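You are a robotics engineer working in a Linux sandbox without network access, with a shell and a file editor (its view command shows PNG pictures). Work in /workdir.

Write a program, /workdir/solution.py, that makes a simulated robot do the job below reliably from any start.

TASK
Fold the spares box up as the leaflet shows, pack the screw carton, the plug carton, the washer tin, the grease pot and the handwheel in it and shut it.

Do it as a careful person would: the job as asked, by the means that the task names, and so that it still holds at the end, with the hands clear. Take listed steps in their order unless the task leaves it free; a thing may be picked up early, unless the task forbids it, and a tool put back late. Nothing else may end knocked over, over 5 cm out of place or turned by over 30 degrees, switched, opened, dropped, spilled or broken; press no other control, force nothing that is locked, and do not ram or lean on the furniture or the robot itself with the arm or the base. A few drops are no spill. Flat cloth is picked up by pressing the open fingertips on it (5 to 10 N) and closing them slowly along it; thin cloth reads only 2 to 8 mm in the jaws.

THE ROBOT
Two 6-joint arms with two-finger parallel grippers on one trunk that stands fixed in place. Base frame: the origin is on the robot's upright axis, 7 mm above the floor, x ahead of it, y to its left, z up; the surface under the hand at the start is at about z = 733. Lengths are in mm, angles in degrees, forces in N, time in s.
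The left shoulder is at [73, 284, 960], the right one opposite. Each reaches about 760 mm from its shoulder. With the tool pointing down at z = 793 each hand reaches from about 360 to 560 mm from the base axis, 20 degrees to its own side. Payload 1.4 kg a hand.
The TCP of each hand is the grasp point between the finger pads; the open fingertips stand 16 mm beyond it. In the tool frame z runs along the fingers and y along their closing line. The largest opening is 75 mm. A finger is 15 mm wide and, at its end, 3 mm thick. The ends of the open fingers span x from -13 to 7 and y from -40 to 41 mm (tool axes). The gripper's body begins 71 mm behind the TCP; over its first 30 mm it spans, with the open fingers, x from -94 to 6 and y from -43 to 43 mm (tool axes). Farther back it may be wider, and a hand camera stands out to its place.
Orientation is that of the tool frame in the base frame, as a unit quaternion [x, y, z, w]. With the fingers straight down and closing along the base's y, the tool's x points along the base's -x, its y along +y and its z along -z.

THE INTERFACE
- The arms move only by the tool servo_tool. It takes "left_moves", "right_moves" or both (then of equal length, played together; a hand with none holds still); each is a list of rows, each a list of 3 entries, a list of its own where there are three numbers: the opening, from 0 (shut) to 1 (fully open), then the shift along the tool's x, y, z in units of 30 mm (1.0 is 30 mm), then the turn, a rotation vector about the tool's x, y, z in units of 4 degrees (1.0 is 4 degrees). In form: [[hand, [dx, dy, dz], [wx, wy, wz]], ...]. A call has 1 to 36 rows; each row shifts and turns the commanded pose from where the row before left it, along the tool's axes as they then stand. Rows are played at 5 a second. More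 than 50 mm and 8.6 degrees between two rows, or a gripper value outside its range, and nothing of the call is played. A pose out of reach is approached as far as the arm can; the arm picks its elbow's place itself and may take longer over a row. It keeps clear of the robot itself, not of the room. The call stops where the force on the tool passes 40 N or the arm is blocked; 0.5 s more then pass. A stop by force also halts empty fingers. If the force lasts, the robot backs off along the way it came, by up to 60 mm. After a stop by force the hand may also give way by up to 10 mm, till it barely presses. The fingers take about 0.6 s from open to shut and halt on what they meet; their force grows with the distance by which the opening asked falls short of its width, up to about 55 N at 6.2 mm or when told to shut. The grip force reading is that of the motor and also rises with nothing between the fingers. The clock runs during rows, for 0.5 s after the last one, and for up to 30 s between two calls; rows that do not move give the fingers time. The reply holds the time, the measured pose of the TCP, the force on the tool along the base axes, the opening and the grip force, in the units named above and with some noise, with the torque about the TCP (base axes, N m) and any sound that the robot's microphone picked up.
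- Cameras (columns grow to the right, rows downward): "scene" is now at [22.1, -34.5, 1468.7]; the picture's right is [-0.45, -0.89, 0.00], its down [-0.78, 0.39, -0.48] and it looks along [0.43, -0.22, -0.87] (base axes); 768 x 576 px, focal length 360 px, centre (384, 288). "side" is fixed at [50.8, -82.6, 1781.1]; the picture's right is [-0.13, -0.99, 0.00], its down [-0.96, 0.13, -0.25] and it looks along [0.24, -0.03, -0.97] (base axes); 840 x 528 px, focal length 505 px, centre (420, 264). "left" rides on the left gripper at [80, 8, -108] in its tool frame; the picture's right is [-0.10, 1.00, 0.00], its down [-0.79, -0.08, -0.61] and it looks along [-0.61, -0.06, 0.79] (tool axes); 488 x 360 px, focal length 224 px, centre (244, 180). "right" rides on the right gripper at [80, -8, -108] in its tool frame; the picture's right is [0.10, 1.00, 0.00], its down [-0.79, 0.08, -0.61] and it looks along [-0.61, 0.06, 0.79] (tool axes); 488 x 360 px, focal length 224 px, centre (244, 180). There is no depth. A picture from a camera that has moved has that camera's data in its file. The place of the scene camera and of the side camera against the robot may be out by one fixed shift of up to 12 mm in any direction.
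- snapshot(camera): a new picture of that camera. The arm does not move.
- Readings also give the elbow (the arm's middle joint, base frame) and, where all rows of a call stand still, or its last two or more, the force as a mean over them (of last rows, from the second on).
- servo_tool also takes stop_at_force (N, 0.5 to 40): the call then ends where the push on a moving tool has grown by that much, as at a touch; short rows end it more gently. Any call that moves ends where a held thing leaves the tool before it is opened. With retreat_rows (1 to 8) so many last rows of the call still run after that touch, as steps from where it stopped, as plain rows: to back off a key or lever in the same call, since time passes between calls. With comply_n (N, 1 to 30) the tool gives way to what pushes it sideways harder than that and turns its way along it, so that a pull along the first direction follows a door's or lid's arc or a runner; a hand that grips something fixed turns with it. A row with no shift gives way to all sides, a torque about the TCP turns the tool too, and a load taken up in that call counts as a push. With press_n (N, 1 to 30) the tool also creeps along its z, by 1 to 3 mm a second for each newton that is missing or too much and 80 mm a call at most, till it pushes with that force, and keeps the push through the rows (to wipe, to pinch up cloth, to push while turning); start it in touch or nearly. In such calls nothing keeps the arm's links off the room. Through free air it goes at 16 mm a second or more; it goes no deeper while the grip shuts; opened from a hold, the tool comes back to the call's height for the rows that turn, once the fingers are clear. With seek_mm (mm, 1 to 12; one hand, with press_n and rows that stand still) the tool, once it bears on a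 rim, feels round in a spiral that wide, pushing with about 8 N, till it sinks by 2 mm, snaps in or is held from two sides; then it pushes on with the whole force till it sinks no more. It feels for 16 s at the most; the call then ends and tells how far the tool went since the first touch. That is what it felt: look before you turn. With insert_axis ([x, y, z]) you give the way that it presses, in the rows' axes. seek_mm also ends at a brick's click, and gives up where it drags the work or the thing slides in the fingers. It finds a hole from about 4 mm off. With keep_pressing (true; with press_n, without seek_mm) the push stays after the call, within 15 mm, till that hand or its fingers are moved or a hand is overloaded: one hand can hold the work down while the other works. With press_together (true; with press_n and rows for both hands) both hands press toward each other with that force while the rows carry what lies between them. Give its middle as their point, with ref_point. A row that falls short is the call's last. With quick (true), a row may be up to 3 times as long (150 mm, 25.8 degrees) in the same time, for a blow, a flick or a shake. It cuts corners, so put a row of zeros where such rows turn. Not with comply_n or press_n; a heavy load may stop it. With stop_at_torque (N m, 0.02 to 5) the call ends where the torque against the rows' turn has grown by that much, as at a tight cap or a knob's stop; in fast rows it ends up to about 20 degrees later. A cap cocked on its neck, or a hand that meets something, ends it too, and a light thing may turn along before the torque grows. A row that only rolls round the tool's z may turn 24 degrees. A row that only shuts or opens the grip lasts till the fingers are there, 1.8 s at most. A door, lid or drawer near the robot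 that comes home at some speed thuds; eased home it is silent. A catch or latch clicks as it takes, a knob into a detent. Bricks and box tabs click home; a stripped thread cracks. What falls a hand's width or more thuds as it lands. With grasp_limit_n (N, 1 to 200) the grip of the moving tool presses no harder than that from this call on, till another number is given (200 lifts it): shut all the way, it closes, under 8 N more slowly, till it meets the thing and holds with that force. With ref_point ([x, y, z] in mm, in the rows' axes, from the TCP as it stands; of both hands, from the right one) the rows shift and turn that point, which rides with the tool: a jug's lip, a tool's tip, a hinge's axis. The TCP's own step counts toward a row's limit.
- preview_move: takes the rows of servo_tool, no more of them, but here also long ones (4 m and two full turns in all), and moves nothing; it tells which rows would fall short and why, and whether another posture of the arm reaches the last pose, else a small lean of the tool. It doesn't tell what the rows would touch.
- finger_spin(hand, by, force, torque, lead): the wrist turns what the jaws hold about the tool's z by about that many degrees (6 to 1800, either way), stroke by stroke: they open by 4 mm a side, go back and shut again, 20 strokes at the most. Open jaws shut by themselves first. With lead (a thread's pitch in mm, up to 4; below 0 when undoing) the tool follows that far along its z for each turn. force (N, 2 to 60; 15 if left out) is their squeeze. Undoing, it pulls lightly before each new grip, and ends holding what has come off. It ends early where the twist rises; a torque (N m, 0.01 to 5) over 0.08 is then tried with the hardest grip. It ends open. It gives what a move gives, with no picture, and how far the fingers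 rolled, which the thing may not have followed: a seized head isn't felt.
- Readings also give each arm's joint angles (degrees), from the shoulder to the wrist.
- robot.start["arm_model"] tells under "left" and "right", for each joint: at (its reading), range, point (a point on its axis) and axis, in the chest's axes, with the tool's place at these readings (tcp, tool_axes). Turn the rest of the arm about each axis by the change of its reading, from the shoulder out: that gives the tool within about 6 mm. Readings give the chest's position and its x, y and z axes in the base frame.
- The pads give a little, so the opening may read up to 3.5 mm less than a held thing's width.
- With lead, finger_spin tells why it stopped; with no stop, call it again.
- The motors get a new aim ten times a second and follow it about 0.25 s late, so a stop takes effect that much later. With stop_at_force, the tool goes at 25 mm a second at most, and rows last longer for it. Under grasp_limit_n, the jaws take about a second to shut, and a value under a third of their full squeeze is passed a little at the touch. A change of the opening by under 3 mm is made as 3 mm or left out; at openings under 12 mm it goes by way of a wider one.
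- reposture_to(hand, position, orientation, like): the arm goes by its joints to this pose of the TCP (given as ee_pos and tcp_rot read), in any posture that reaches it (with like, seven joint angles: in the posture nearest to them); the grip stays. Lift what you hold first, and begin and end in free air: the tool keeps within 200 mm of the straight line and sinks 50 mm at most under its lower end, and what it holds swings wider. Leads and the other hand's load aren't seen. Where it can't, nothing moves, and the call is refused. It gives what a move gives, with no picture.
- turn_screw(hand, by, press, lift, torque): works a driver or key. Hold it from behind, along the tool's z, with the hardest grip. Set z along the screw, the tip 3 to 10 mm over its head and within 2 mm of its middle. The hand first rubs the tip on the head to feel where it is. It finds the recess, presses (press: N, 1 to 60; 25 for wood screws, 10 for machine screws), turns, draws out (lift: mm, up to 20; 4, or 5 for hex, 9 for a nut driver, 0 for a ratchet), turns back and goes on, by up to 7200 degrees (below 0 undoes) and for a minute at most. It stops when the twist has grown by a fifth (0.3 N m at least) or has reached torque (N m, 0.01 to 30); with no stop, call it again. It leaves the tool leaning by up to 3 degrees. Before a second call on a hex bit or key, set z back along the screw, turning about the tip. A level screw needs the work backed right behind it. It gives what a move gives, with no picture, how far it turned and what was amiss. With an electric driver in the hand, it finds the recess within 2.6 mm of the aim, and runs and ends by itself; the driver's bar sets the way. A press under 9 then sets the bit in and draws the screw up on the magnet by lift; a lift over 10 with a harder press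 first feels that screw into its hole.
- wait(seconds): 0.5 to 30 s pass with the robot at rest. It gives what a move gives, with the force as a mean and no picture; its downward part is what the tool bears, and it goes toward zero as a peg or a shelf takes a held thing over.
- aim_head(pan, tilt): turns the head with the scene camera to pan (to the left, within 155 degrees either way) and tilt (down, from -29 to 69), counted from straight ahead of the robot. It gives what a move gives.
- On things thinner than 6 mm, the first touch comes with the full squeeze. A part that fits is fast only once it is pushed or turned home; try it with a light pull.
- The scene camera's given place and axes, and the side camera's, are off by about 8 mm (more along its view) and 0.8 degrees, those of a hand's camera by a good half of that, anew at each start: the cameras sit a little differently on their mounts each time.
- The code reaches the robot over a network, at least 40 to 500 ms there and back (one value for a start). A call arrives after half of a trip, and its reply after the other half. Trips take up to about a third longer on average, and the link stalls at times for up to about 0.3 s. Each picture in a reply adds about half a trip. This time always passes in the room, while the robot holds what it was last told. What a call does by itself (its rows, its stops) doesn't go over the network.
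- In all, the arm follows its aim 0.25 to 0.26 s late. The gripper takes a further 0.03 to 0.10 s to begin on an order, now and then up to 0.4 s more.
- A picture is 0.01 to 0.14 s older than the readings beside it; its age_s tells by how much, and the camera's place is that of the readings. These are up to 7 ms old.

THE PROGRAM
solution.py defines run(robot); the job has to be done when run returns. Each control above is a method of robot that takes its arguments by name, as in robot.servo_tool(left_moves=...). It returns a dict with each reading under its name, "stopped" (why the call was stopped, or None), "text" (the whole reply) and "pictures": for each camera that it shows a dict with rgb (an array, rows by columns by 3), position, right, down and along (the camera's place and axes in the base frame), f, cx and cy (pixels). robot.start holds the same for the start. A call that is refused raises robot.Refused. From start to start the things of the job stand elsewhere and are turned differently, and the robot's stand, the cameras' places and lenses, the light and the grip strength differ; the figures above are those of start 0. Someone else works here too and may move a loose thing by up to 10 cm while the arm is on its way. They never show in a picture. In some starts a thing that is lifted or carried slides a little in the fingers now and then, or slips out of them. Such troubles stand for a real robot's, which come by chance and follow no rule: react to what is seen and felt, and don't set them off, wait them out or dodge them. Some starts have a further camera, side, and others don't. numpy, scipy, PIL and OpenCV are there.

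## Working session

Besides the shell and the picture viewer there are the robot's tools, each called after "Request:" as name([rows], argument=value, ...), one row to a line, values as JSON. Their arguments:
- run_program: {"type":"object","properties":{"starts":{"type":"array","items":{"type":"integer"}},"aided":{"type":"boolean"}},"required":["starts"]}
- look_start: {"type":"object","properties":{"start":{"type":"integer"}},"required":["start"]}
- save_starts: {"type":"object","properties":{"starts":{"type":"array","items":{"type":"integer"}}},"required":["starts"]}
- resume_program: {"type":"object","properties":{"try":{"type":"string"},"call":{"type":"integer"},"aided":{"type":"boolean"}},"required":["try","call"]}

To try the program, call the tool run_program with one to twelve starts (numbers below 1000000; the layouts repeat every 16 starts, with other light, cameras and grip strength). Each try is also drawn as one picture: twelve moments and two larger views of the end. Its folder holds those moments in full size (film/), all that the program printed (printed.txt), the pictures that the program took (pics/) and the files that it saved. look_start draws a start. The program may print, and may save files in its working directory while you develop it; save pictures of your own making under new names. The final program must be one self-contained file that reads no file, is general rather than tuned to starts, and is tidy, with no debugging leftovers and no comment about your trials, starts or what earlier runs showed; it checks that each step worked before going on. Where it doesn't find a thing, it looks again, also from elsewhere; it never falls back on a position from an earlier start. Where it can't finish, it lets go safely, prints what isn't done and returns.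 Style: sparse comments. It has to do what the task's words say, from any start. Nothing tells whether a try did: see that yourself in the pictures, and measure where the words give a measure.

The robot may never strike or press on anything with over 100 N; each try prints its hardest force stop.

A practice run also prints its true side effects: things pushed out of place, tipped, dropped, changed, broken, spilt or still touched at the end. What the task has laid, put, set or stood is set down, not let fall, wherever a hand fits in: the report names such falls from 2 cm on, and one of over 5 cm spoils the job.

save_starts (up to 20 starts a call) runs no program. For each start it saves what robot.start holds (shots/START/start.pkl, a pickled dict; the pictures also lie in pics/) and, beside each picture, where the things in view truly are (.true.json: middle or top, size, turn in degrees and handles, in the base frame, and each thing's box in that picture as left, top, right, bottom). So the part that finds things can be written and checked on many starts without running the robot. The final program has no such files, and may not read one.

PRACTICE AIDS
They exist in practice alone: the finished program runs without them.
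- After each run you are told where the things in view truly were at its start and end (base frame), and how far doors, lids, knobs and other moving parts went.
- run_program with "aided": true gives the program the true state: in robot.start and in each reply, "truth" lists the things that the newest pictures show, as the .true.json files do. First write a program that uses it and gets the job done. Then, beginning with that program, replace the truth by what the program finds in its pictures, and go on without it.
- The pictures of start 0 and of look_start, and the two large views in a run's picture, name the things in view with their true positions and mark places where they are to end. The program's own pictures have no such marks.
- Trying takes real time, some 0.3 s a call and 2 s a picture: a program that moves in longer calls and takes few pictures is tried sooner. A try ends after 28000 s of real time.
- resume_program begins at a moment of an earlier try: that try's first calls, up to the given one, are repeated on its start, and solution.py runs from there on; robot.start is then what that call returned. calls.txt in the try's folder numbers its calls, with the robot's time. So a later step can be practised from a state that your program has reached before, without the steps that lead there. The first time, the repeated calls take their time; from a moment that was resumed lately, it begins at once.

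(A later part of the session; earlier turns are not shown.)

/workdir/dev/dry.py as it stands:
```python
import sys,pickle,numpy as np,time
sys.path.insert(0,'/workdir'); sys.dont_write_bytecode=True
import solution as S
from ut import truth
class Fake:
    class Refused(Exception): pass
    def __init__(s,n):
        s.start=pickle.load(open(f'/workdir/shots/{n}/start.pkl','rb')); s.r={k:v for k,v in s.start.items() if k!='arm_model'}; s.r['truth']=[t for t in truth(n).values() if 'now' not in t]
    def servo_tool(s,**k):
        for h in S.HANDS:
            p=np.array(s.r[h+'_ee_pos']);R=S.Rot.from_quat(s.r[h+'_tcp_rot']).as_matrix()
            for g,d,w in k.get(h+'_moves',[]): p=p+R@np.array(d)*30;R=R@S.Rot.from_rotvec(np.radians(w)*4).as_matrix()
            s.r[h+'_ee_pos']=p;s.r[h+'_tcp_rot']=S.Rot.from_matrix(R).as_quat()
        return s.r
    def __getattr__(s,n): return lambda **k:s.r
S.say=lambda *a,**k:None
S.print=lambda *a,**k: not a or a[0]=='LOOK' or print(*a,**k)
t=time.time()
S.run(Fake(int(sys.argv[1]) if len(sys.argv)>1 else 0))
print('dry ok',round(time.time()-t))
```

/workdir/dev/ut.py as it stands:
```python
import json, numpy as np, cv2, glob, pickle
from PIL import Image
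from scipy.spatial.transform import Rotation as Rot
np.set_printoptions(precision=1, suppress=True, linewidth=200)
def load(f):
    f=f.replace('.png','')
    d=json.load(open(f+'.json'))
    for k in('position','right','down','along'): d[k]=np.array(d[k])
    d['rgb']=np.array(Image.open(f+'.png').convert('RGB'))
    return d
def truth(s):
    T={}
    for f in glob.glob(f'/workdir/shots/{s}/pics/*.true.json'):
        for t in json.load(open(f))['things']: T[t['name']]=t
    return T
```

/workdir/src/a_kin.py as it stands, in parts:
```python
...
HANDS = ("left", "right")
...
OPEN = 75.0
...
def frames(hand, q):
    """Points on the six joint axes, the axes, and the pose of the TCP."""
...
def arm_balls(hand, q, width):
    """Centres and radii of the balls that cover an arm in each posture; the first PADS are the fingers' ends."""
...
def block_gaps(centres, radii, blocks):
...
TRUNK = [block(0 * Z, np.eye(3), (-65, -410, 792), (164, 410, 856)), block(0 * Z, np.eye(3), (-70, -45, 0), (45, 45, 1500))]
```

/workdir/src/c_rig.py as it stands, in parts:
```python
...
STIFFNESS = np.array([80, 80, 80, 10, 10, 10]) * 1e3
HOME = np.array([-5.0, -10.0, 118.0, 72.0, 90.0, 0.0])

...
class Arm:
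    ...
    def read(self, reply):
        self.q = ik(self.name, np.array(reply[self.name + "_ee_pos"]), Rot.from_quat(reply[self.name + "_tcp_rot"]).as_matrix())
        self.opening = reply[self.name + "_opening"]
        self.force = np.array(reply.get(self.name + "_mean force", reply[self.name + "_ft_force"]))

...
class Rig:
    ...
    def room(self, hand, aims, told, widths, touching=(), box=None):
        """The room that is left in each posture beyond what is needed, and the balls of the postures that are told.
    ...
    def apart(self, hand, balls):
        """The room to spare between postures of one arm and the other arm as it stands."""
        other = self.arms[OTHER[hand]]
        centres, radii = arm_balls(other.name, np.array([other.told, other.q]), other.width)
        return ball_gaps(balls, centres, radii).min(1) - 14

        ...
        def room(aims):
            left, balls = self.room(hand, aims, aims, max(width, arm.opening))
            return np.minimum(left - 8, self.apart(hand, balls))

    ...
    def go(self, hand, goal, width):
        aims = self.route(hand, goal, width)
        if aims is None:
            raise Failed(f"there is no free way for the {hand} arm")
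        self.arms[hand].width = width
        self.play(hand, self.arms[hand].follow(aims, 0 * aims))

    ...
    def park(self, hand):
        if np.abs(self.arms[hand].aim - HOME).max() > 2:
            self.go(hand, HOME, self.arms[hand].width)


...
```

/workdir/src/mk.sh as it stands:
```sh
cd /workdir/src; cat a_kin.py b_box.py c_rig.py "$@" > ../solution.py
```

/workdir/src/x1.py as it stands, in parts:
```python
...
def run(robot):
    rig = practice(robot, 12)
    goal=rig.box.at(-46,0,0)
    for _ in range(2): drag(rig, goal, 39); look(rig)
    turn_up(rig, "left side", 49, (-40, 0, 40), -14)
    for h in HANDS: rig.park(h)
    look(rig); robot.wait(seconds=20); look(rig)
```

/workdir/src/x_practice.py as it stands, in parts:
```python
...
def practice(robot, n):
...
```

View /workdir/v/top16.png

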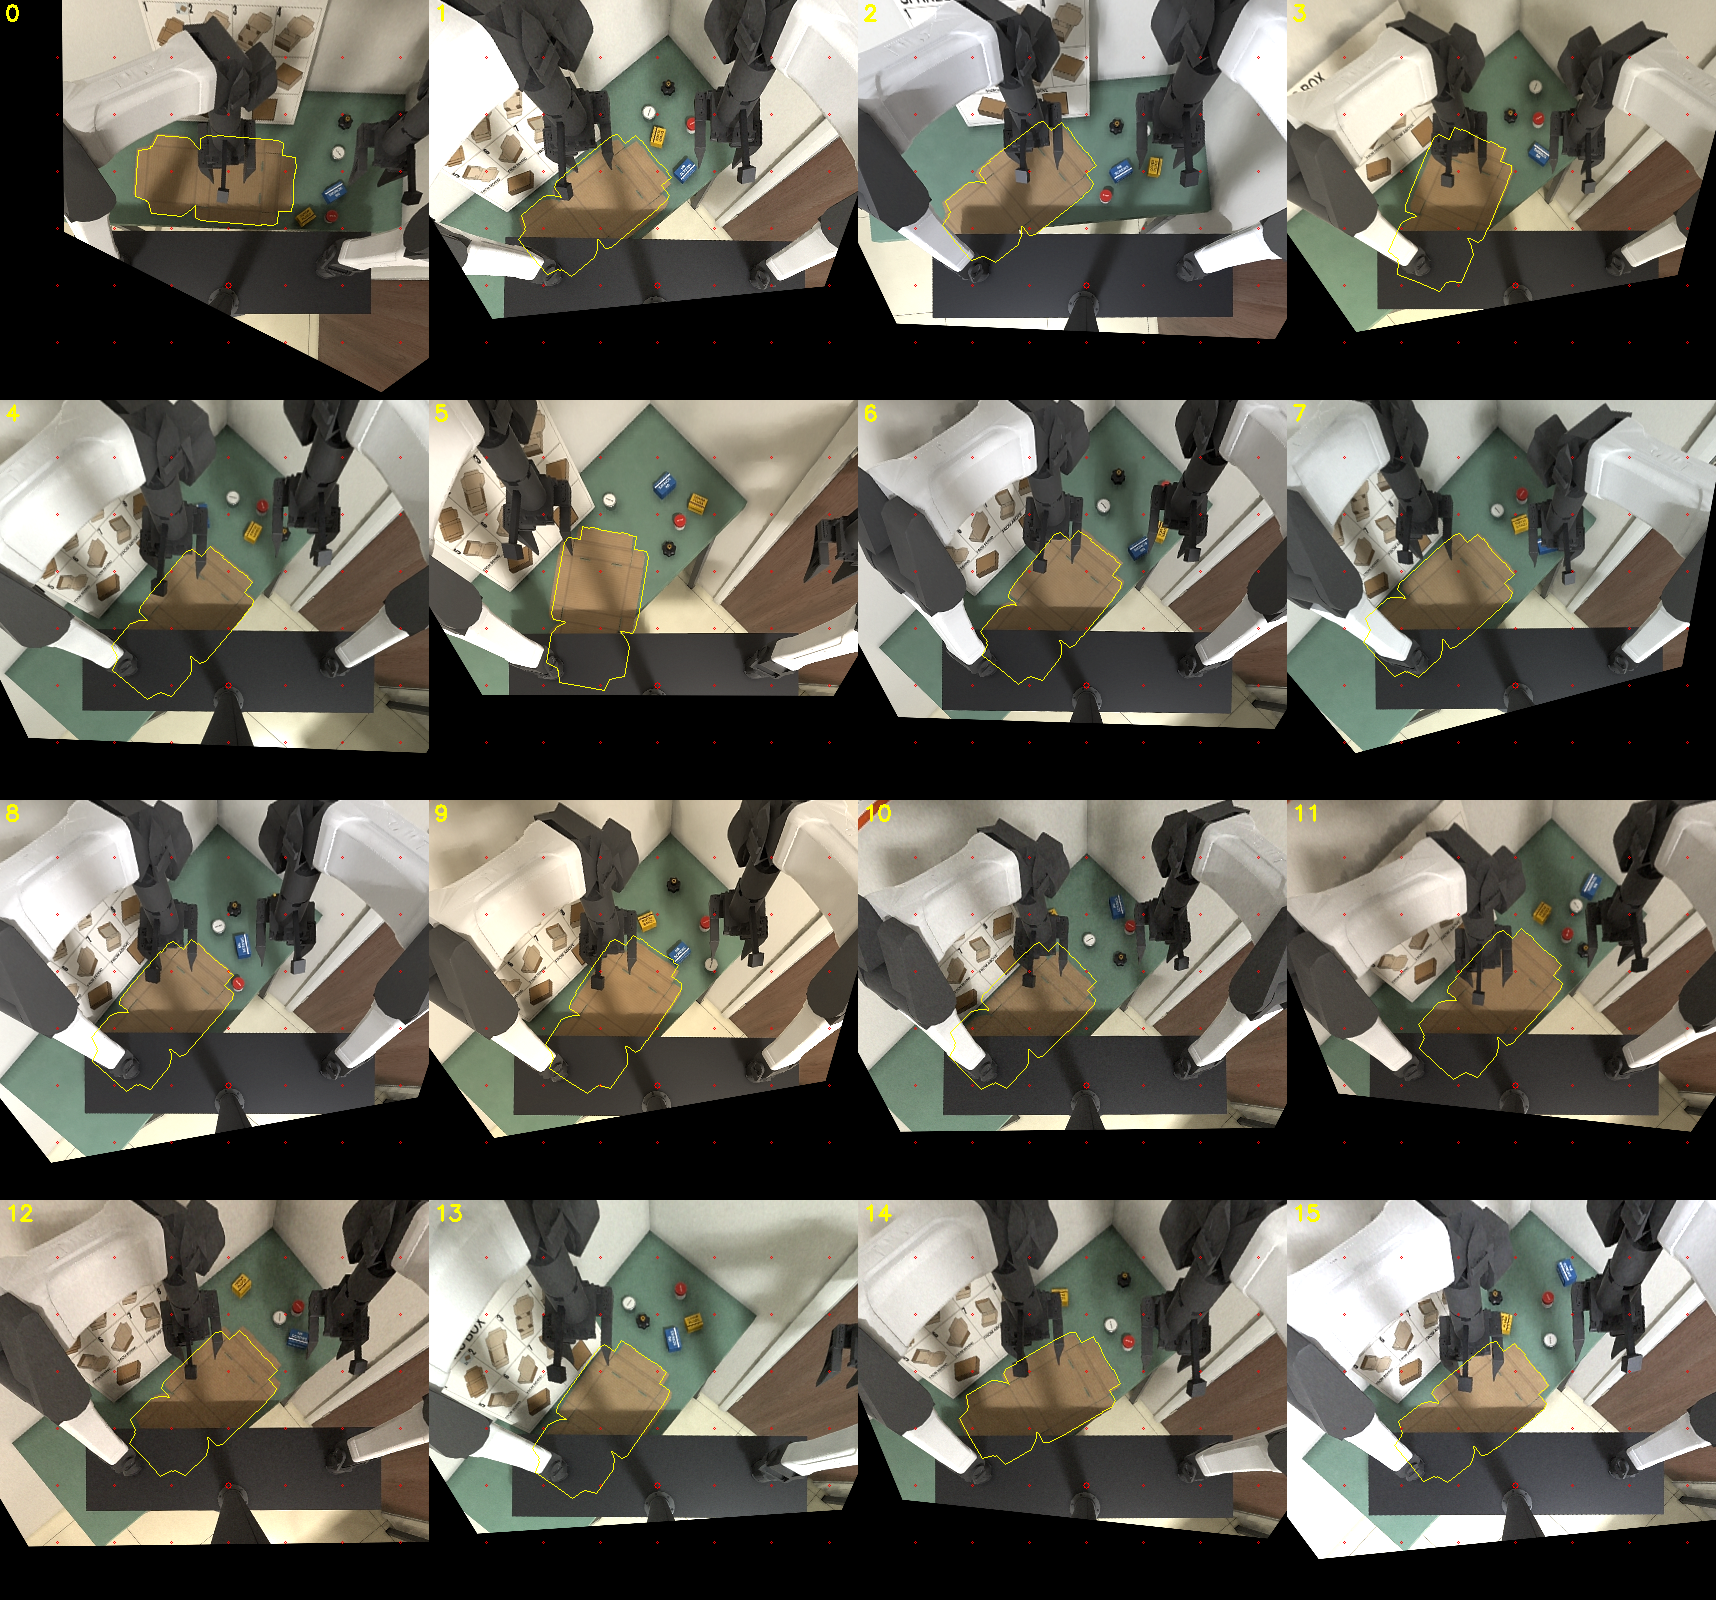

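View /workdir/start0/pics/000_scene.png

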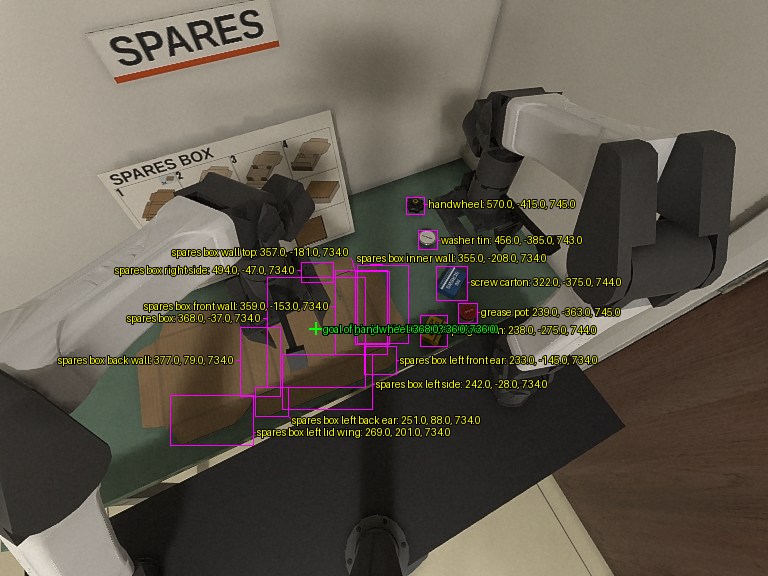

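```bash
cd /workdir; ls runs/021_start12 runs/021_start12/film runs/021_start12/pics; cat runs/021_start12/printed.txt | tail -20; ls shots; ls shots/12/pics; ls v
```

```text
runs/021_start12:
calls.txt
film
film.png
pics
printed.txt
solution.py

runs/021_start12/film:
00_0s.png
01_0s.png
02_0s.png
03_7s.png
04_13s.png
05_13s.png
06_13s.png
07_13s.png
08_19s.png
09_22s.png
10_22s.png
11_23s.png

runs/021_start12/pics:
000_left.json
000_left.png
000_right.json
000_right.png
000_scene.json
000_scene.png
000_side.json
000_side.png
001_scene.json
001_scene.png
002_side.json
002_side.png
010_scene.json
010_scene.png
011_side.json
011_side.png
017_scene.json
017_scene.png
018_side.json
018_side.png
 l at [-32.8 -40.6  31.8] err [-3.2  1.  -1.2] [0.3 0.8 0.2] F [ 0.1 -0.6  0.7] w 75.0 
LOOK  ([316.0, 11.0, 742.0], 41.0, 0) 
 l at [ 19.6 -37.5   1.6] err [-0.4  2.5 -1.4] [0.3 0.1 0.5] F [ 0.9 -2.  10.9] w 75.0 
 l at [  6.1 -38.8   1.6] err [ 0.3  2.6 -1.4] [0.7 0.5 0.2] F [ 0.7  3.2 10.1] w 74.8 
 l at [  3.6 -41.1  30.9] err [-2.2  0.3 -2.1] [0.3 0.8 0.1] F [ 0.8  0.6 -0.8] w 75.0 
LOOK  ([310.0, 5.0, 742.0], 40.0, 0) 
Traceback (most recent call last):
  File "solution.py", line 545, in run
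    turn_up(rig, "left side", 49, (-40, 0, 40), -14)
    ~~~~~~~^^^^^^^^^^^^^^^^^^^^^^^^^^^^^^^^^^^^^^^^^
  File "solution.py", line 520, in turn_up
    hand, steps = rig.choose(options, ("bench", *PANELS))
                  ~~~~~~~~~~^^^^^^^^^^^^^^^^^^^^^^^^^^^^^
  File "solution.py", line 378, in choose
    raise Failed("no hand can get there")
<run_path>.Failed: no hand can get there
0
1
10
11
12
13
14
15
2
3
4
5
6
7
8
9
000_left.json
000_left.png
000_left.true.json
000_right.json
000_right.png
000_right.true.json
000_scene.json
000_scene.png
000_scene.true.json
000_side.json
000_side.png
000_side.true.json
a.png
b.png
scene0.png
scene1.png
scene2.png
scene3.png
side0.png
top16.png
```

```bash
cd /workdir/src; sed -i 's/goal=rig.box.at(-46,0,0)/goal=rig.box.at(-46,-50,0)/; s/(-40, 0, 40), -14)/(-60,-30, 0, 30,60), -12)/' x1.py; sh mk.sh x_practice.py x1.py; cd ../dev; python3 dry.py 12 2>&1 | tail -4 | cut -c1-300; python3 -c "
from ut import *
for n,t in truth(12).items():
    if 'now' not in t: print(n,{k:v for k,v in t.items() if k not in ('name','box')})
"
```

```text
left side left (30, 1, 0)
press 75.0 0.0N [] | shut 75.0 0.0N [] | -6 75.0 0.0N [] | 0 75.0 0.0N [] | 6 75.0 0.0N [] | 12 75.0 0.0N [] | 18 75.0 0.0N [] | 24 75.0 0.0N [] | 30 75.0 0.0N [] | close 75.0 0.0N [] | close 75.0 0.0N [] | close 75.0 0.0N [] | close 75.0 0.0N [] | open 75.0 0.0N [] | over10 75.0 0.0N [] | open 75.0
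spares box {'centre': [340.0, 34.0, 742.0], 'size': [203.0, 183.0, 3.0], 'yaw': 44.0, 'tilt': 0, 'foot_top_z': [741.0, 744.0]}
screw carton {'centre': [490.0, -228.0, 752.0], 'size': [68.0, 44.0, 22.0], 'yaw': -105.0, 'tilt': 0, 'foot_top_z': [741.0, 763.0]}
spares box inside {'top': [339.0, 35.0, 744.0], 'size': [176.0, 146.0], 'yaw': 44.0}
plug carton {'centre': [673.0, -34.0, 752.0], 'size': [54.0, 40.0, 22.0], 'yaw': -43.0, 'tilt': 0, 'foot_top_z': [741.0, 763.0]}
washer tin {'centre': [559.0, -162.0, 751.0], 'size': [46.0, 46.0, 20.0], 'yaw': 178.0, 'tilt': 0, 'foot_top_z': [741.0, 761.0]}
grease pot {'centre': [594.0, -225.0, 753.0], 'size': [40.0, 40.0, 24.0], 'yaw': -139.0, 'tilt': 0, 'foot_top_z': [741.0, 765.0]}
handwheel {'centre': [603.0, 69.0, 753.0], 'size': [47.0, 46.0, 24.0], 'yaw': 52.0, 'tilt': 0, 'foot_top_z': [741.0, 765.0]}
leaflet {'centre': [459.0, 287.0, 888.0], 'size': [420.0, 121.0, 295.0], 'yaw': -51.0, 'tilt': 0, 'foot_top_z': [741.0, 1035.0]}
```

Request:
run_program(starts=[12], aided=true)

```text
start 12: the program crashed; ended at 29 s after 16 calls; force stops 0; side effects: none; picture: runs/022_start12/film.png
truly, at the start (base frame, mm): spares box middle [340.0, 34.0, 742.0], turned 44.0 degrees; screw carton middle [490.0, -228.0, 752.0], turned -105.0 degrees; spares box inside top [339.0, 35.0, 744.0], turned 44.0 degrees; plug carton middle [673.0, -34.0, 752.0], turned -43.0 degrees; washer tin middle [559.0, -162.0, 751.0], turned 178.0 degrees; grease pot middle [594.0, -225.0, 753.0], turned -139.0 degrees; handwheel middle [603.0, 69.0, 753.0], turned 52.0 degrees; spares box back wall middle [259.0, 117.0, 742.0], turned to -0.0 degrees (shut 90.0, open 0.0); spares box left front ear middle [332.0, -138.0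, 742.0], turned to -0.0 degrees (shut 90.0, open 0.0); spares box right side middle [430.0, 122.0, 742.0], turned to 0.0 degrees (shut 90.0, open 0.0); spares box right back ear middle [349.0, 205.0, 742.0], turned to 0.0 degrees (shut 90.0, open 0.0); leaflet middle [459.0, 287.0, 888.0], turned -51.0 degrees; spares box left side middle [250.0, -54.0, 742.0], turned to 0.0 degrees (shut 90.0, open 0.0); spares box left back ear middle [169.0, 29.0, 742.0], turned to 0.0 degrees (shut 90.0, open 0.0); spares box front wall middle [421.0, -49.0, 742.0], turned to -0.0 degrees (shut 90.0, open 0.0); spares box lid middle [181.0, 196.0, 742.0], turned to 0.0 degrees (shut 90.0, open 0.0)
truly, at the end (base frame, mm): spares box middle [341.0, -31.0, 742.0], turned 40.0 degrees; screw carton middle [490.0, -228.0, 752.0], turned -105.0 degrees; spares box inside top [340.0, -29.0, 744.0], turned 40.0 degrees; plug carton middle [673.0, -34.0, 752.0], turned -43.0 degrees; washer tin middle [559.0, -162.0, 751.0], turned 178.0 degrees; grease pot middle [594.0, -225.0, 753.0], turned -139.0 degrees; handwheel middle [603.0, 69.0, 753.0], turned 52.0 degrees; spares box left side middle [245.0, -112.0, 742.0], turned to 0.0 degrees (shut 90.0, open 0.0); spares box left front ear middle [321.0, -202.0, 742.0], turned to 0.0 degrees (shut 90.0, open 0.0); spares box left back ear middle [171.0, -24.0, 742.0], turned to 0.0 degrees (shut 90.0, open 0.0); spares box front wall middle [417.0, -119.0, 742.0], turned to 0.0 degrees (shut 90.0, open 0.0); spares box wall top middle [435.0, -141.0, 742.0], turned to -0.0 degrees (shut 90.0, open 0.0); spares box back wall middle [266.0, 58.0, 742.0], turned to -0.0 degrees (shut 90.0, open 0.0); spares box inner wall middle [452.0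, -162.0, 742.0], turned to -0.0 degrees (shut 90.0, open 0.0); spares box left lid wing middle [104.0, 70.0, 742.0], turned to 0.0 degrees (shut 90.0, open 0.0); spares box right side middle [438.0, 51.0, 742.0], turned to 0.0 degrees (shut 90.0, open 0.0)
truly, parts that move: spares box back wall turns from 90 (shut) to 0 (open) degrees: -0 at the start, -0 to -0 on the way, -0 at the end; spares box left front ear turns from 90 (shut) to 0 (open) degrees: -0 at the start, -0 to -0 on the way, 0 at the end; spares box right side turns from 90 (shut) to 0 (open) degrees: 0 at the start, 0 to 0 on the way, 0 at the end; spares box right back ear turns from 90 (shut) to 0 (open) degrees: 0 at the start, 0 to 0 on the way, 0 at the end; spares box left side turns from 90 (shut) to 0 (open) degrees: 0 at the start, 0 to 0 on the way, 0 at the end; spares box left back ear turns from 90 (shut) to 0 (open) degrees: 0 at the start, 0 to 0 on the way, 0 at the end; spares box front wall turns from 90 (shut) to 0 (open) degrees: -0 at the start, -0 to -0 on the way, 0 at the end; spares box lid turns from 90 (shut) to 0 (open) degrees: 0 at the start, 0 to 0 on the way, 0 at the end
LOOK  ([340.0, 34.0, 742.0], 44.0, 0) 
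 l at [-40.3 -37.3   2. ] err [-0.3  2.7 -1. ] [ 0.3 -0.3  0.2] F [ 0.8 -0.5  9.6] w 75.0 
 l at [-86.6 -76.8   1.5] err [ 2.8  9.6 -1.5] [ 2.4 -0.4 -0.1] F [ 1.3  1.  10.8] w 74.8 
 l at [-90.7 -84.3  31. ] err [-1.3  2.1 -2. ] [0.7 0.1 0.1] F [ 1.2  2.4 -1.1] w 75.0 
LOOK  ([336.0, -17.0, 742.0], 41.0, 0) 
 l at [ 21.  -36.5   1.3] err [ 1.   3.5 -1.7] [ 0.4 -0.  -0.2] F [-0.3 -1.2 10.9] w 75.0 
 l at [ 12.  -56.1   2.6] err [ 0.3  1.  -0.4] [ 0.5  0.3 -0.4] F [ 0.2 -0.8  8.4] w 75.0 
 l at [ 10.1 -55.7  30.9] err [-1.7  1.4 -2.1] [ 0.5  0.7 -0.5] F [ 0.7  0.5 -0.9] w 75.0 
LOOK  ([341.0, -31.0, 742.0], 40.0, 0) 
left side left (30, 1, 10)
Traceback (most recent call last):
  File "solution.py", line 545, in run
    turn_up(rig, "left side", 49, (-60,-30, 0, 30,60), -12)
    ~~~~~~~^^^^^^^^^^^^^^^^^^^^^^^^^^^^^^^^^^^^^^^^^^^^^^^^
  File "solution.py", line 525, in turn_up
    rig.travel(hand, steps[0])
    ~~~~~~~~~~^^^^^^^^^^^^^^^^
  File "solution.py", line 446, in travel
    self.go(hand, self.arms[hand].joints(step.p - step.R @ step.at, step.R), step.width)
    ~~~~~~~^^^^^^^^^^^^^^^^^^^^^^^^^^^^^^^^^^^^^^^^^^^^^^^^^^^^^^^^^^^^^^^^^^^^^^^^^^^^^
  File "solution.py", line 443, in go
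    self.play(hand, self.arms[hand].follow(aims, 0 * aims))
    ~~~~~~~~~^^^^^^^^^^^^^^^^^^^^^^^^^^^^^^^^^^^^^^^^^^^^^^
  File "solution.py", line 322, in play
    raise Failed(f"the {hand} arm was stopped: {trouble}")
<run_path>.Failed: the left arm was stopped: ['row 19 (row 19: the arm would meet the other arm; short by 5.0 mm and 3.0 degrees)']
```

View /workdir/runs/022_start12/film.png

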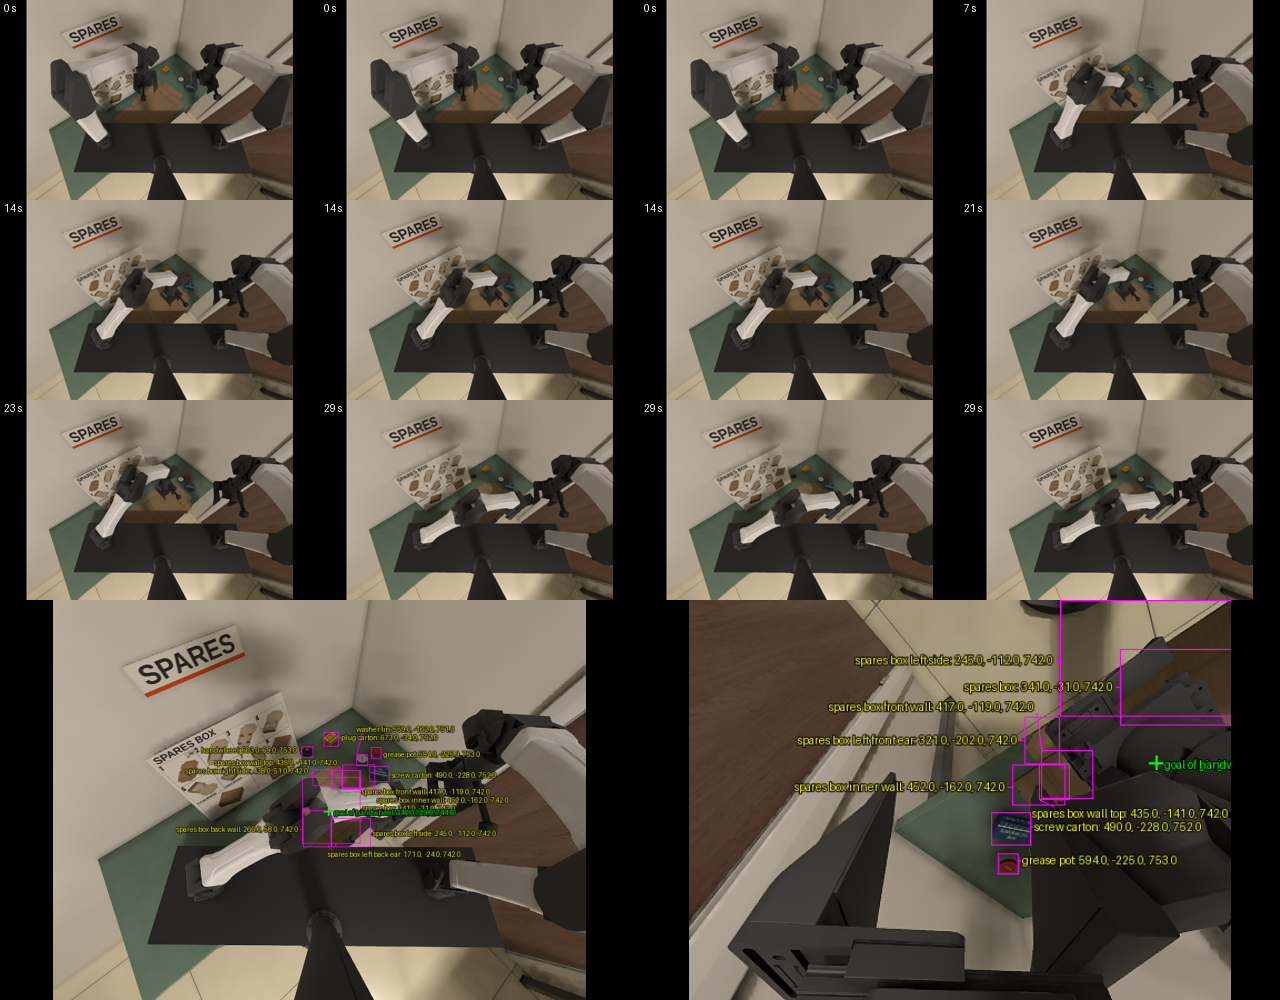

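```bash
cd /workdir/src; python3 - <<'E'
s=open('c_rig.py').read()
s=s.replace("HOME = np.array([-5.0, -10.0, 118.0, 72.0, 90.0, 0.0])","HOME = np.array([0.0, -25.0, 135.0, 70.0, 90.0, 0.0])")
s=s.replace('''        if np.abs(self.arms[hand].aim - HOME).max() > 2:
            self.go(hand, HOME, self.arms[hand].width)
''','''        aims = np.array([[pan, *HOME[1:]] for pan in (-45, -25, -5)])
        aim = aims[np.argmax(np.minimum(self.room(hand, aims, aims, OPEN)[0], 30))]
        if np.abs(self.arms[hand].aim - aim).max() > 2:
            self.go(hand, aim, self.arms[hand].width)
''')
open('c_rig.py','w').write(s)
E
sh mk.sh x_practice.py x1.py; cd ../dev; python3 dry.py 12 2>&1 | tail -4 | cut -c1-100
```

```text
left side left (30, 1, 0)
press 75.0 0.0N [] | shut 75.0 0.0N [] | -6 75.0 0.0N [] | 0 75.0 0.0N [] | 6 75.0 0.0N [] | 12 75.0
```

Request:
run_program(starts=[12], aided=true)

```text
start 12: the program crashed; ended at 3 s after 3 calls; force stops 0; side effects: none; picture: runs/023_start12/film.png
truly, at the start (base frame, mm): spares box middle [340.0, 34.0, 742.0], turned 44.0 degrees; screw carton middle [490.0, -228.0, 752.0], turned -105.0 degrees; spares box inside top [339.0, 35.0, 744.0], turned 44.0 degrees; plug carton middle [673.0, -34.0, 752.0], turned -43.0 degrees; washer tin middle [559.0, -162.0, 751.0], turned 178.0 degrees; grease pot middle [594.0, -225.0, 753.0], turned -139.0 degrees; handwheel middle [603.0, 69.0, 753.0], turned 52.0 degrees; spares box back wall middle [259.0, 117.0, 742.0], turned to -0.0 degrees (shut 90.0, open 0.0); spares box left front ear middle [332.0, -138.0, 742.0], turned to -0.0 degrees (shut 90.0, open 0.0); spares box right side middle [430.0, 122.0, 742.0], turned to 0.0 degrees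 (shut 90.0, open 0.0); spares box right back ear middle [349.0, 205.0, 742.0], turned to 0.0 degrees (shut 90.0, open 0.0); leaflet middle [459.0, 287.0, 888.0], turned -51.0 degrees; spares box left side middle [250.0, -54.0, 742.0], turned to 0.0 degrees (shut 90.0, open 0.0); spares box left back ear middle [169.0, 29.0, 742.0], turned to 0.0 degrees (shut 90.0, open 0.0); spares box front wall middle [421.0, -49.0, 742.0], turned to -0.0 degrees (shut 90.0, open 0.0); spares box lid middle [181.0, 196.0, 742.0], turned to 0.0 degrees (shut 90.0, open 0.0)
truly, at the end (base frame, mm): spares box middle [340.0, 34.0, 742.0], turned 44.0 degrees; screw carton middle [490.0, -228.0, 752.0], turned -105.0 degrees; spares box inside top [339.0, 35.0, 744.0], turned 44.0 degrees; plug carton middle [673.0, -34.0, 752.0], turned -43.0 degrees; washer tin middle [559.0, -162.0, 751.0], turned 178.0 degrees; grease pot middle [594.0, -225.0, 753.0], turned -139.0 degrees; handwheel middle [603.0, 69.0, 753.0], turned 52.0 degrees; spares box back wall middle [259.0, 117.0, 742.0], turned to -0.0 degrees (shut 90.0, open 0.0); spares box right side middle [430.0, 122.0, 742.0], turned to 0.0 degrees (shut 90.0, open 0.0); spares box right back ear middle [349.0, 205.0, 742.0], turned to 0.0 degrees (shut 90.0, open 0.0); leaflet middle [459.0, 287.0, 888.0], turned -51.0 degrees; spares box left side middle [250.0, -54.0, 742.0], turned to 0.0 degrees (shut 90.0, open 0.0); spares box left back ear middle [169.0, 29.0, 742.0], turned to 0.0 degrees (shut 90.0, open 0.0); spares box front wall middle [421.0, -49.0, 742.0], turned to -0.0 degrees (shut 90.0, open 0.0); spares box lid middle [181.0, 196.0, 742.0], turned to 0.0 degrees (shut 90.0, open 0.0); spares box wall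 top middle [441.0, -69.0, 742.0], turned to -0.0 degrees (shut 90.0, open 0.0)
truly, parts that move: spares box back wall turns from 90 (shut) to 0 (open) degrees: -0 at the start, -0 to -0 on the way, -0 at the end; spares box left front ear turns from 90 (shut) to 0 (open) degrees: -0 at the start, -0 to -0 on the way, -0 at the end; spares box right side turns from 90 (shut) to 0 (open) degrees: 0 at the start, 0 to 0 on the way, 0 at the end; spares box right back ear turns from 90 (shut) to 0 (open) degrees: 0 at the start, 0 to 0 on the way, 0 at the end; spares box left side turns from 90 (shut) to 0 (open) degrees: 0 at the start, 0 to 0 on the way, 0 at the end; spares box left back ear turns from 90 (shut) to 0 (open) degrees: 0 at the start, 0 to 0 on the way, 0 at the end; spares box front wall turns from 90 (shut) to 0 (open) degrees: -0 at the start, -0 to -0 on the way, -0 at the end; spares box lid turns from 90 (shut) to 0 (open) degrees: 0 at the start, 0 to 0 on the way, 0 at the end
LOOK  ([340.0, 34.0, 742.0], 44.0, 0) 
Traceback (most recent call last):
  File "solution.py", line 546, in run
    for _ in range(2): drag(rig, goal, 39); look(rig)
                       ~~~~^^^^^^^^^^^^^^^
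  File "solution.py", line 503, in drag
    rig.park(OTHER[hand])
    ~~~~~~~~^^^^^^^^^^^^^
  File "solution.py", line 452, in park
    self.go(hand, aim, self.arms[hand].width)
    ~~~~~~~^^^^^^^^^^^^^^^^^^^^^^^^^^^^^^^^^^
  File "solution.py", line 443, in go
    self.play(hand, self.arms[hand].follow(aims, 0 * aims))
    ~~~~~~~~~^^^^^^^^^^^^^^^^^^^^^^^^^^^^^^^^^^^^^^^^^^^^^^
  File "solution.py", line 322, in play
    raise Failed(f"the {hand} arm was stopped: {trouble}")
<run_path>.Failed: the right arm was stopped: ["row 9 (row 9: the arm would meet the robot's body; short by 7.0 mm and 2.0 degrees)"]
```

```bash
cd /workdir; tail -3 runs/023_start12/calls.txt | cut -c1-900; cat dev/g1.py | head -60; python3 -c "
import pickle
g=pickle.load(open('/workdir/dev/guard.pkl','rb')); print(type(g),len(g)); print(g[0] if isinstance(g,list) else list(g)[:3])" | cut -c1-600; cat src/x2.py src/x3.py | head -70
```

```text
1 0.2 s snapshot
2 0.5 s snapshot
3 3.3 s servo_tool
exec(open('../src/a_kin.py').read())
import pickle,re,collections
np.set_printoptions(precision=1,suppress=True,linewidth=200)
L=pickle.load(open('../runs/020_start0/guard.pkl','rb'))
S=[]
for l in L:
    m=re.search(r'\(row (\d+): the arm would meet the (other|robot)[^;]*; short by ([\d.]+) mm and ([\d.]+)',l['t'])
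    if not m or int(m[1])<2 or float(m[3])>8: continue
    l['pp']=l['p']+l['d']*(2*(int(m[1])-1)-float(m[3])); l['q']=ik(l['h'],l['pp'],l['R']); l['short']=float(m[3])
    if (m[2]=='robot')==(l['kind']=='plate'): S.append(l)
nm=lambda i:'finger' if i<14 else 'fbase' if i<22 else 'body' if i<31 else 'motor' if i<33 else 'stalk' if i<35 else 'cam' if i<36 else 'j5' if i<38 else 'j4' if i<40 else 'fore' if i<47 else 'upper'
if __name__=='__main__':
  print(len(L),len(S),collections.Counter(l['short'] for l in S))
  A=collections.defaultdict(list)
  for l in S:
    c,r=arm_balls(l['h'],l['q'][None],l['w'])
    if l['kind']=='plate':
        gs=block_gaps(c,r,TRUNK)[0];i=gs.argmin();A['plate',nm(i),l['w'],'low' if c[0,i,2]<850 else 'high' if c[0,i,2]>905 else 'mid'].append(gs[i])
    else:
        o=arm_balls(OTHER[l['h']],l['oq'][None],l['ow'])[0]
        D=np.linalg.norm(c[0][:,None]-o[0][None],axis=2)-r[:,None]-r;i,j=np.unravel_index(D.argmin(),D.shape)
        A[tuple(sorted((nm(i),nm(j))))].append(D.min())
  for k,v in sorted(A.items()):
    if len(v)>2: print(k,len(v),np.percentile(v,[0,25,50,75,100]).round())
<class 'list'> 880
{'h': 'left', 'kind': 'plate', 'p': array([248.        , 161.52007392, 769.86740537]), 'd': array([-1., -0., -0.]), 'R': array([[-0.03248894,  0.95263847, -0.30236472],
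       [ 0.99721086,  0.01055808, -0.07388523],
       [-0.06719352, -0.30392183, -0.95032445]]), 'w': 75, 'oq': array([ -2.22,  -8.18, 121.  ,  74.95,  92.95,   2.93]), 'otold': array([ -2.22,  -8.18, 121.  ,  74.95,  92.95,   2.93]), 'ow': 75, 't': 't: 0.0\nleft_ee_pos: [273.2, -16.6, 946.2]\nleft_tcp_rot: [0.003, 1.0, -0.001, 0.004]\nleft_ft_force: [0.7, 0.5, 0.1]\nleft_ft_torque: [0.0, 0.01, -0.02]\nleft_opening: 74.9\nleft_grasp_force: 0.0\nleft_joint angles: [51.1, 30.5, 0.0, 73.4, 75.7, 90.3, 50.8]\nleft_elbow: [156.8, 180.1, 1187.1]\nright_ee_pos: [267.9, -369.9, 943.4]\nright_tcp_rot: [-0.007, 1.0, 0.003, 0.003]\nright_ft_force: [0

def trial(rig, name, span, hand, flip, inset, r0, pitch, N, G):
    o, A = rig.box.crease(name)
    def step(roll, gap, width, force=0.0, up=0.0, **more):
        R = A @ rot(Y, -roll) @ rot(X, pitch) @ leaning(90*flip)
        at = TIP - Y * np.sign(R[:, 1] @ A[:, 0]) * gap / 2 - X * 5 * np.clip(10 * R[2, 0], -1, 1)
        return Step(o + A @ (-inset, 30*SIDE[hand], CARD / 2) - R[:, 2] * up, R, width, at, -force * Z, **more)
    arm = rig.arms[hand]; W=min(75,inset+span+7)
    def go(steps, tag='', **k):
        rig.move(hand, steps, **k); r=rig.robot.snapshot(camera=hand); T=[t['now'] for t in r['truth'] if t['name'].endswith(name)]
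        g=rig.heard.split(hand+'_grasp_force')[-1][1:7].split()[:1]
        print(f'{arm.opening} {g[0]}N {T}',end='|'); return T[0] if T else 0
    rig.park(OTHER[hand])
    if arm.pose()[0][2]>850: rig.travel(hand,step(r0,W,W,up=30))
    print(hand[0],inset,r0,pitch,N,G,end=': ')
    rig.move(hand,[step(r0,W,W,up=15),step(r0, W, W, speed=30), step(r0, W, W, N, hold=1)])
    go([step(r0, W-7, 0, N, hold=5)], '', grip=G)
    w=arm.opening
    for r in (1,5,10,16):
        if go([step(r, w-1, 0, N)])<r/2: break
    rig.move(hand,[step(r, W, W, 8, hold=1), step(0, W, W, 0), step(0, W, W, up=20)]); look(rig,hand)


def run(robot):
    rig = practice(robot, 0)
    for hand,flip in (('right',1),('left',-1)):
      for a in [(12,-2,0,20,12),(12,-3.5,0,20,12),(12,-3.5,0,30,20),(12,-3,20,20,12),(12,-3,-20,24,16),(12,-5,0,30,14)]:
        trial(rig,"right side",49,hand,flip,*a)
import pickle
def run(robot):
    rig = practice(robot, 0); rng=np.random.default_rng(1); L=[]
    def sample(hand,kind):
        arm=rig.arms[hand]; o=rig.arms[OTHER[hand]]
        while 1:
            R=leaning(rng.uniform(0,360),rng.uniform(0,360),rng.uniform(0,55))
            if kind=='plate': p=np.array([400,rng.uniform(-280,280),rng.uniform(735,850)]); d=-X
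            else:
                d=unit(rng.normal(0,1,3)*(1,1,.3)+SIDE[hand]*-Y); p=o.pose()[0]+rng.normal(0,25,3)-330*d
            ps=p+np.outer(np.arange(0,340,2),d); q=ik(hand,ps,np.array([R]*len(ps)))
            c,r=arm_balls(hand,q,arm.width); gp=block_gaps(c,r,TRUNK).min(1); ga=rig.apart(hand,c)+18
            g,og=(gp,ga) if kind=='plate' else (ga,gp)
            k=np.argmax(g<46)
            if k==0 or k+35>len(g): continue
            s=slice(k,k+35)
            if (q[s]<Q_LOW+3).any() or (q[s]>Q_HIGH-3).any() or og[s].min()<45 or g[s].min()>0: continue
            break
        p0,R0=frames(hand,arm.told)[2:]
        w=arm.width/75
        rows=[[w,(R0.T@(ps[k]-p0)/30).tolist(),(Rot.from_matrix(R0.T@R).as_rotvec(degrees=True)/4).tolist()]]+[[w,(R.T@d*2/30).tolist(),[0,0,0]]]*35
        r=robot.preview_move(**{hand+'_moves':rows})
        L.append(dict(h=hand,kind=kind,p=ps[k],d=d,R=R,w=arm.width,oq=o.q,otold=o.told,ow=o.width,t=r['text']))
    for w in (75,10):
        for h in HANDS: rig.go(h,HOME+(w/30),w)
        for i in range(200): sample(HANDS[i%2],'plate')
    for j in range(12):
        h=HANDS[j%2]
        opts=[(h,[Step(np.array([rng.uniform(300,420),rng.uniform(-60,60),790]),leaning(rng.uniform(0,360),rng.uniform(0,360),rng.uniform(0,35)),rng.choice([10,75]))],0) for _ in range(6)]
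        try: rig.travel(h,rig.choose(opts,alone=False)[1][0])
        except Failed as e: print(e); continue
        for i in range(40): sample(OTHER[h],'arm')
        rig.park(h)
    pickle.dump(L,open('guard.pkl','wb')); print(L[0]['t'][:400])
```

```bash
cd /workdir/src; sed -i 's/^HOME = .*/HOME = np.array([0.0, -8.0, 118.0, 70.0, 90.0, 0.0])/' c_rig.py; cat >> x_practice.py <<'E'


def run(robot):
    import traceback
    try:
        main(robot)
    except Exception as e:
        print('\nERR', repr(e), [f'{f.name}:{f.lineno}' for f in traceback.extract_tb(e.__traceback__)][1:])
E
python3 - <<'E'
s=open('x1.py').read()
s=s.replace('''def run(robot):
    rig = practice(robot, 12)
''','''def guard(rig):
    import pickle
    rng=np.random.default_rng(0); L=[]
    while len(L)<500:
        h=HANDS[len(L)%2]; q=rng.uniform((-60,-35,40,0,35,-115),(90,80,170,0,145,115)); q[3]=180-q[1]-q[2]+rng.uniform(-55,35)
        if abs(q[3])>86: continue
        c,r=arm_balls(h,q[None],75)
        if block_gaps(c,r,TRUNK).min()<10 or rig.apart(h,c)[0]<10: continue
        p,R=frames(h,q)[2:]
        if p[2]<740: continue
        p0,R0=frames(h,rig.arms[h].told)[2:]
        t=rig.robot.preview_move(**{h+'_moves':[[1,(R0.T@(p-p0)/30).tolist(),(Rot.from_matrix(R0.T@R).as_rotvec(degrees=True)/4).tolist()]]})['text']
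        L.append((h,q,t))
    pickle.dump(L,open('guard2.pkl','wb'))


def main(robot):
    rig = practice(robot, 12)
    guard(rig)
''')
open('x1.py','w').write(s)
E
sh mk.sh x_practice.py x1.py; cd ../dev; python3 dry.py 12 2>&1 | tail -4 | cut -c1-100
```

```text
left side left (30, 1, 0)
press 75.0 0.0N [] | shut 75.0 0.0N [] | -6 75.0 0.0N [] | 0 75.0 0.0N [] | 6 75.0 0.0N [] | 12 75.0
```

Request:
run_program(starts=[12], aided=true)

```text
start 12: the program ran to its end; ended at 207 s after 559 calls; force stops 0; side effects: spares left side is still touched; picture: runs/024_start12/film.png
truly, at the start (base frame, mm): spares box middle [340.0, 34.0, 742.0], turned 44.0 degrees; screw carton middle [490.0, -228.0, 752.0], turned -105.0 degrees; spares box inside top [339.0, 35.0, 744.0], turned 44.0 degrees; plug carton middle [673.0, -34.0, 752.0], turned -43.0 degrees; washer tin middle [559.0, -162.0, 751.0], turned 178.0 degrees; grease pot middle [594.0, -225.0, 753.0], turned -139.0 degrees; handwheel middle [603.0, 69.0, 753.0], turned 52.0 degrees; spares box back wall middle [259.0, 117.0, 742.0], turned to -0.0 degrees (shut 90.0, open 0.0); spares box left front ear middle [332.0, -138.0, 742.0], turned to -0.0 degrees (shut 90.0, open 0.0); spares box right side middle [430.0, 122.0, 742.0], turned to 0.0 degrees (shut 90.0, open 0.0); spares box right back ear middle [349.0, 205.0, 742.0], turned to 0.0 degrees (shut 90.0, open 0.0); leaflet middle [459.0, 287.0, 888.0], turned -51.0 degrees; spares box left side middle [250.0, -54.0, 742.0], turned to 0.0 degrees (shut 90.0, open 0.0); spares box left back ear middle [169.0, 29.0, 742.0], turned to 0.0 degrees (shut 90.0, open 0.0); spares box front wall middle [421.0, -49.0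, 742.0], turned to -0.0 degrees (shut 90.0, open 0.0); spares box lid middle [181.0, 196.0, 742.0], turned to 0.0 degrees (shut 90.0, open 0.0)
truly, at the end (base frame, mm): spares box middle [352.0, -20.0, 742.0], turned 42.0 degrees; screw carton middle [490.0, -228.0, 752.0], turned -105.0 degrees; spares box inside top [351.0, -19.0, 744.0], turned 42.0 degrees; plug carton middle [673.0, -34.0, 752.0], turned -43.0 degrees; washer tin middle [559.0, -162.0, 751.0], turned 178.0 degrees; grease pot middle [594.0, -225.0, 753.0], turned -139.0 degrees; handwheel middle [603.0, 69.0, 753.0], turned 52.0 degrees; spares box left side middle [261.0, -103.0, 755.0], turned to 31.9 degrees (shut 90.0, open 0.0); spares box left front ear middle [340.0, -189.0, 755.0], turned to 0.0 degrees (shut 90.0, open 0.0); spares box left back ear middle [183.0, -17.0, 755.0], turned to 0.0 degrees (shut 90.0, open 0.0); spares box front wall middle [430.0, -106.0, 742.0], turned to 0.0 degrees (shut 90.0, open 0.0); spares box wall top middle [449.0, -127.0, 742.0], turned to -0.0 degrees (shut 90.0, open 0.0); spares box inner wall middle [467.0, -147.0, 742.0], turned to 0.0 degrees (shut 90.0, open 0.0); spares box back wall middle [274.0, 66.0, 742.0], turned to -0.0 degrees (shut 90.0, open 0.0); spares box right side middle [445.0, 65.0, 742.0], turned to 0.0 degrees (shut 90.0, open 0.0); spares box left lid wing middle [111.0, 72.0, 742.0], turned to 0.0 degrees (shut 90.0, open 0.0)
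truly, parts that move: spares box back wall turns from 90 (shut) to 0 (open) degrees: -0 at the start, -0 to -0 on the way, -0 at the end; spares box left front ear turns from 90 (shut) to 0 (open) degrees: -0 at the start, -0 to -0 on the way, 0 at the end; spares box right side turns from 90 (shut) to 0 (open) degrees: 0 at the start, 0 to 0 on the way, 0 at the end; spares box right back ear turns from 90 (shut) to 0 (open) degrees: 0 at the start, 0 to 0 on the way, 0 at the end; spares box left side turns from 90 (shut) to 0 (open) degrees: 0 at the start, 0 to 61.2 on the way, 31.9 at the end; spares box left back ear turns from 90 (shut) to 0 (open) degrees: 0 at the start, 0 to 0 on the way, 0 at the end; spares box front wall turns from 90 (shut) to 0 (open) degrees: -0 at the start, -0 to 0.1 on the way, 0 at the end; spares box lid turns from 90 (shut) to 0 (open) degrees: 0 at the start, 0 to 0 on the way, 0 at the end
LOOK  ([340.0, 34.0, 742.0], 44.0, 0) 
 l at [-40.3 -37.3   2.1] err [-0.3  2.7 -0.9] [ 0.3 -0.4  0.2] F [ 1.  -2.3 10.9] w 75.0 
 l at [-86.2 -77.3   1.4] err [ 3.2  9.1 -1.6] [ 2.3 -0.5 -0. ] F [ 0.3 -0.1 10.3] w 74.8 
 l at [-90.5 -84.8  30.6] err [-1.1  1.6 -2.4] [0.6 0.2 0.1] F [ 0.6 -0.4 -0.8] w 75.0 
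LOOK  ([336.0, -18.0, 742.0], 41.0, 0) 
 l at [ 16.6 -37.5   1.4] err [-3.4  2.5 -1.6] [ 0.4  0.3 -0.5] F [-0.4  1.2 11.2] w 75.0 
 l at [ 10.  -53.4   2.1] err [-2.4  3.  -0.9] [ 0.9  0.7 -0.3] F [-0.4  5.9  9.4] w 74.8 
 l at [ 10.8 -54.5  28.5] err [-1.6  1.9 -4.5] [ 0.6  0.4 -0.4] F [-0.4  0.  -0.9] w 75.0 
LOOK  ([340.0, -29.0, 742.0], 40.0, 0) 
left side left (30, 1, 10)
press 75.0 0.3N [0.0] | shut 56.8 11.1N [0.2] | -6 56.6 10.5N [7.0] | 0 56.3 8.8N [14.3] | 6 55.7 6.8N [21.7] | 12 52.9 6.5N [28.6] | 18 50.1 9.6N [35.8] | 24 49.6 6.4N [42.7] | 30 46.5 6.1N [47.4] | close 46.5 6.4N [48.2] | close 44.2 11.7N [47.5] | close 44.2 10.9N [48.0] | close 44.2 11.1N [49.0] | open 44.0 9.4N [23.8] | over10 44.0 9.6N [29.5] | open 44.0 9.2N [24.2] | over25 44.0 8.9N [44.4] | open 44.0 9.2N [23.9] | over35 44.0 9.0N [54.4] | open 44.0 8.8N [23.7] | over42 44.0 8.6N [61.2] | 
ERR Failed('the left arm was stopped: stopped in row 13 (left hand): the held thing left the tool; the commanded pose is now the measured one') ['main:572', 'turn_up:548', 'go:537', 'move:325', 'play:322']
```

```bash
cd /workdir/dev; cat > g3.py <<'E'
exec(open('../src/a_kin.py').read())
import pickle,re,collections
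np.set_printoptions(precision=0,suppress=True,linewidth=200)
L=pickle.load(open('../runs/024_start12/guard2.pkl','rb'))
C=collections.defaultdict(list)
for h,q,t in L:
    m=re.search(r'\(row (\d+): ([^;]*); short by ([\d.]+) mm and ([\d.]+)',t)
    C[m[2][:40] if m else None].append((h,q,m and (m[3],m[4])))
for k,v in C.items():
    print(k,len(v))
    if k and 'body' in k:
        for h,q,s in sorted(v,key=lambda a:a[1][1])[:40]: 
            if float(s[0])<60: print('  ',h[0],q,s)
print('ok, leaning back'); 
for h,q,s in sorted(C[None],key=lambda a:a[1][1])[:14]: print('  ',h[0],q)
E
python3 g3.py
```

```text
None 474
joint 4 at its end (1 is at the shoulder 12
the arm would meet the robot's body 10
   l [-26. -33. 155.  81.  45.  46.] ('23.0', '10.0')
   r [-27. -24. 150.  82.  37.  71.] ('12.0', '10.0')
   l [-35. -16. 156.  69.  56. 111.] ('38.0', '29.0')
   r [ 19.  -9. 141.  53.  98.   8.] ('19.0', '2.0')
joint 6 at its end (1 is at the shoulder 2
the arm would meet the other arm 2
ok, leaning back
   r [ 68. -35. 122.  57. 104. -57.]
   r [-51. -34. 143.  18.  80.  45.]
   l [  7. -34.  99.  67.  96. 104.]
   r [-17. -34. 121.  56.  71. -90.]
   l [-15. -32. 135.  84. 100. -84.]
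   r [ 28. -32. 157.  17.  92. -29.]
   r [ -7. -32. 154.  14.  40. 115.]
   l [ 43. -32. 133.  86. 115. 112.]
   l [-34. -32. 108.  85.  46. -16.]
   l [ 39. -31. 110.  69. 139. -63.]
   r [-29. -31. 122.  39.  68.   2.]
   r [ -1. -31.  84.  80.  90.  85.]
   l [ -5. -30. 150.  72.  38.  19.]
   r [-59. -30. 114.  78. 125.  36.]
```

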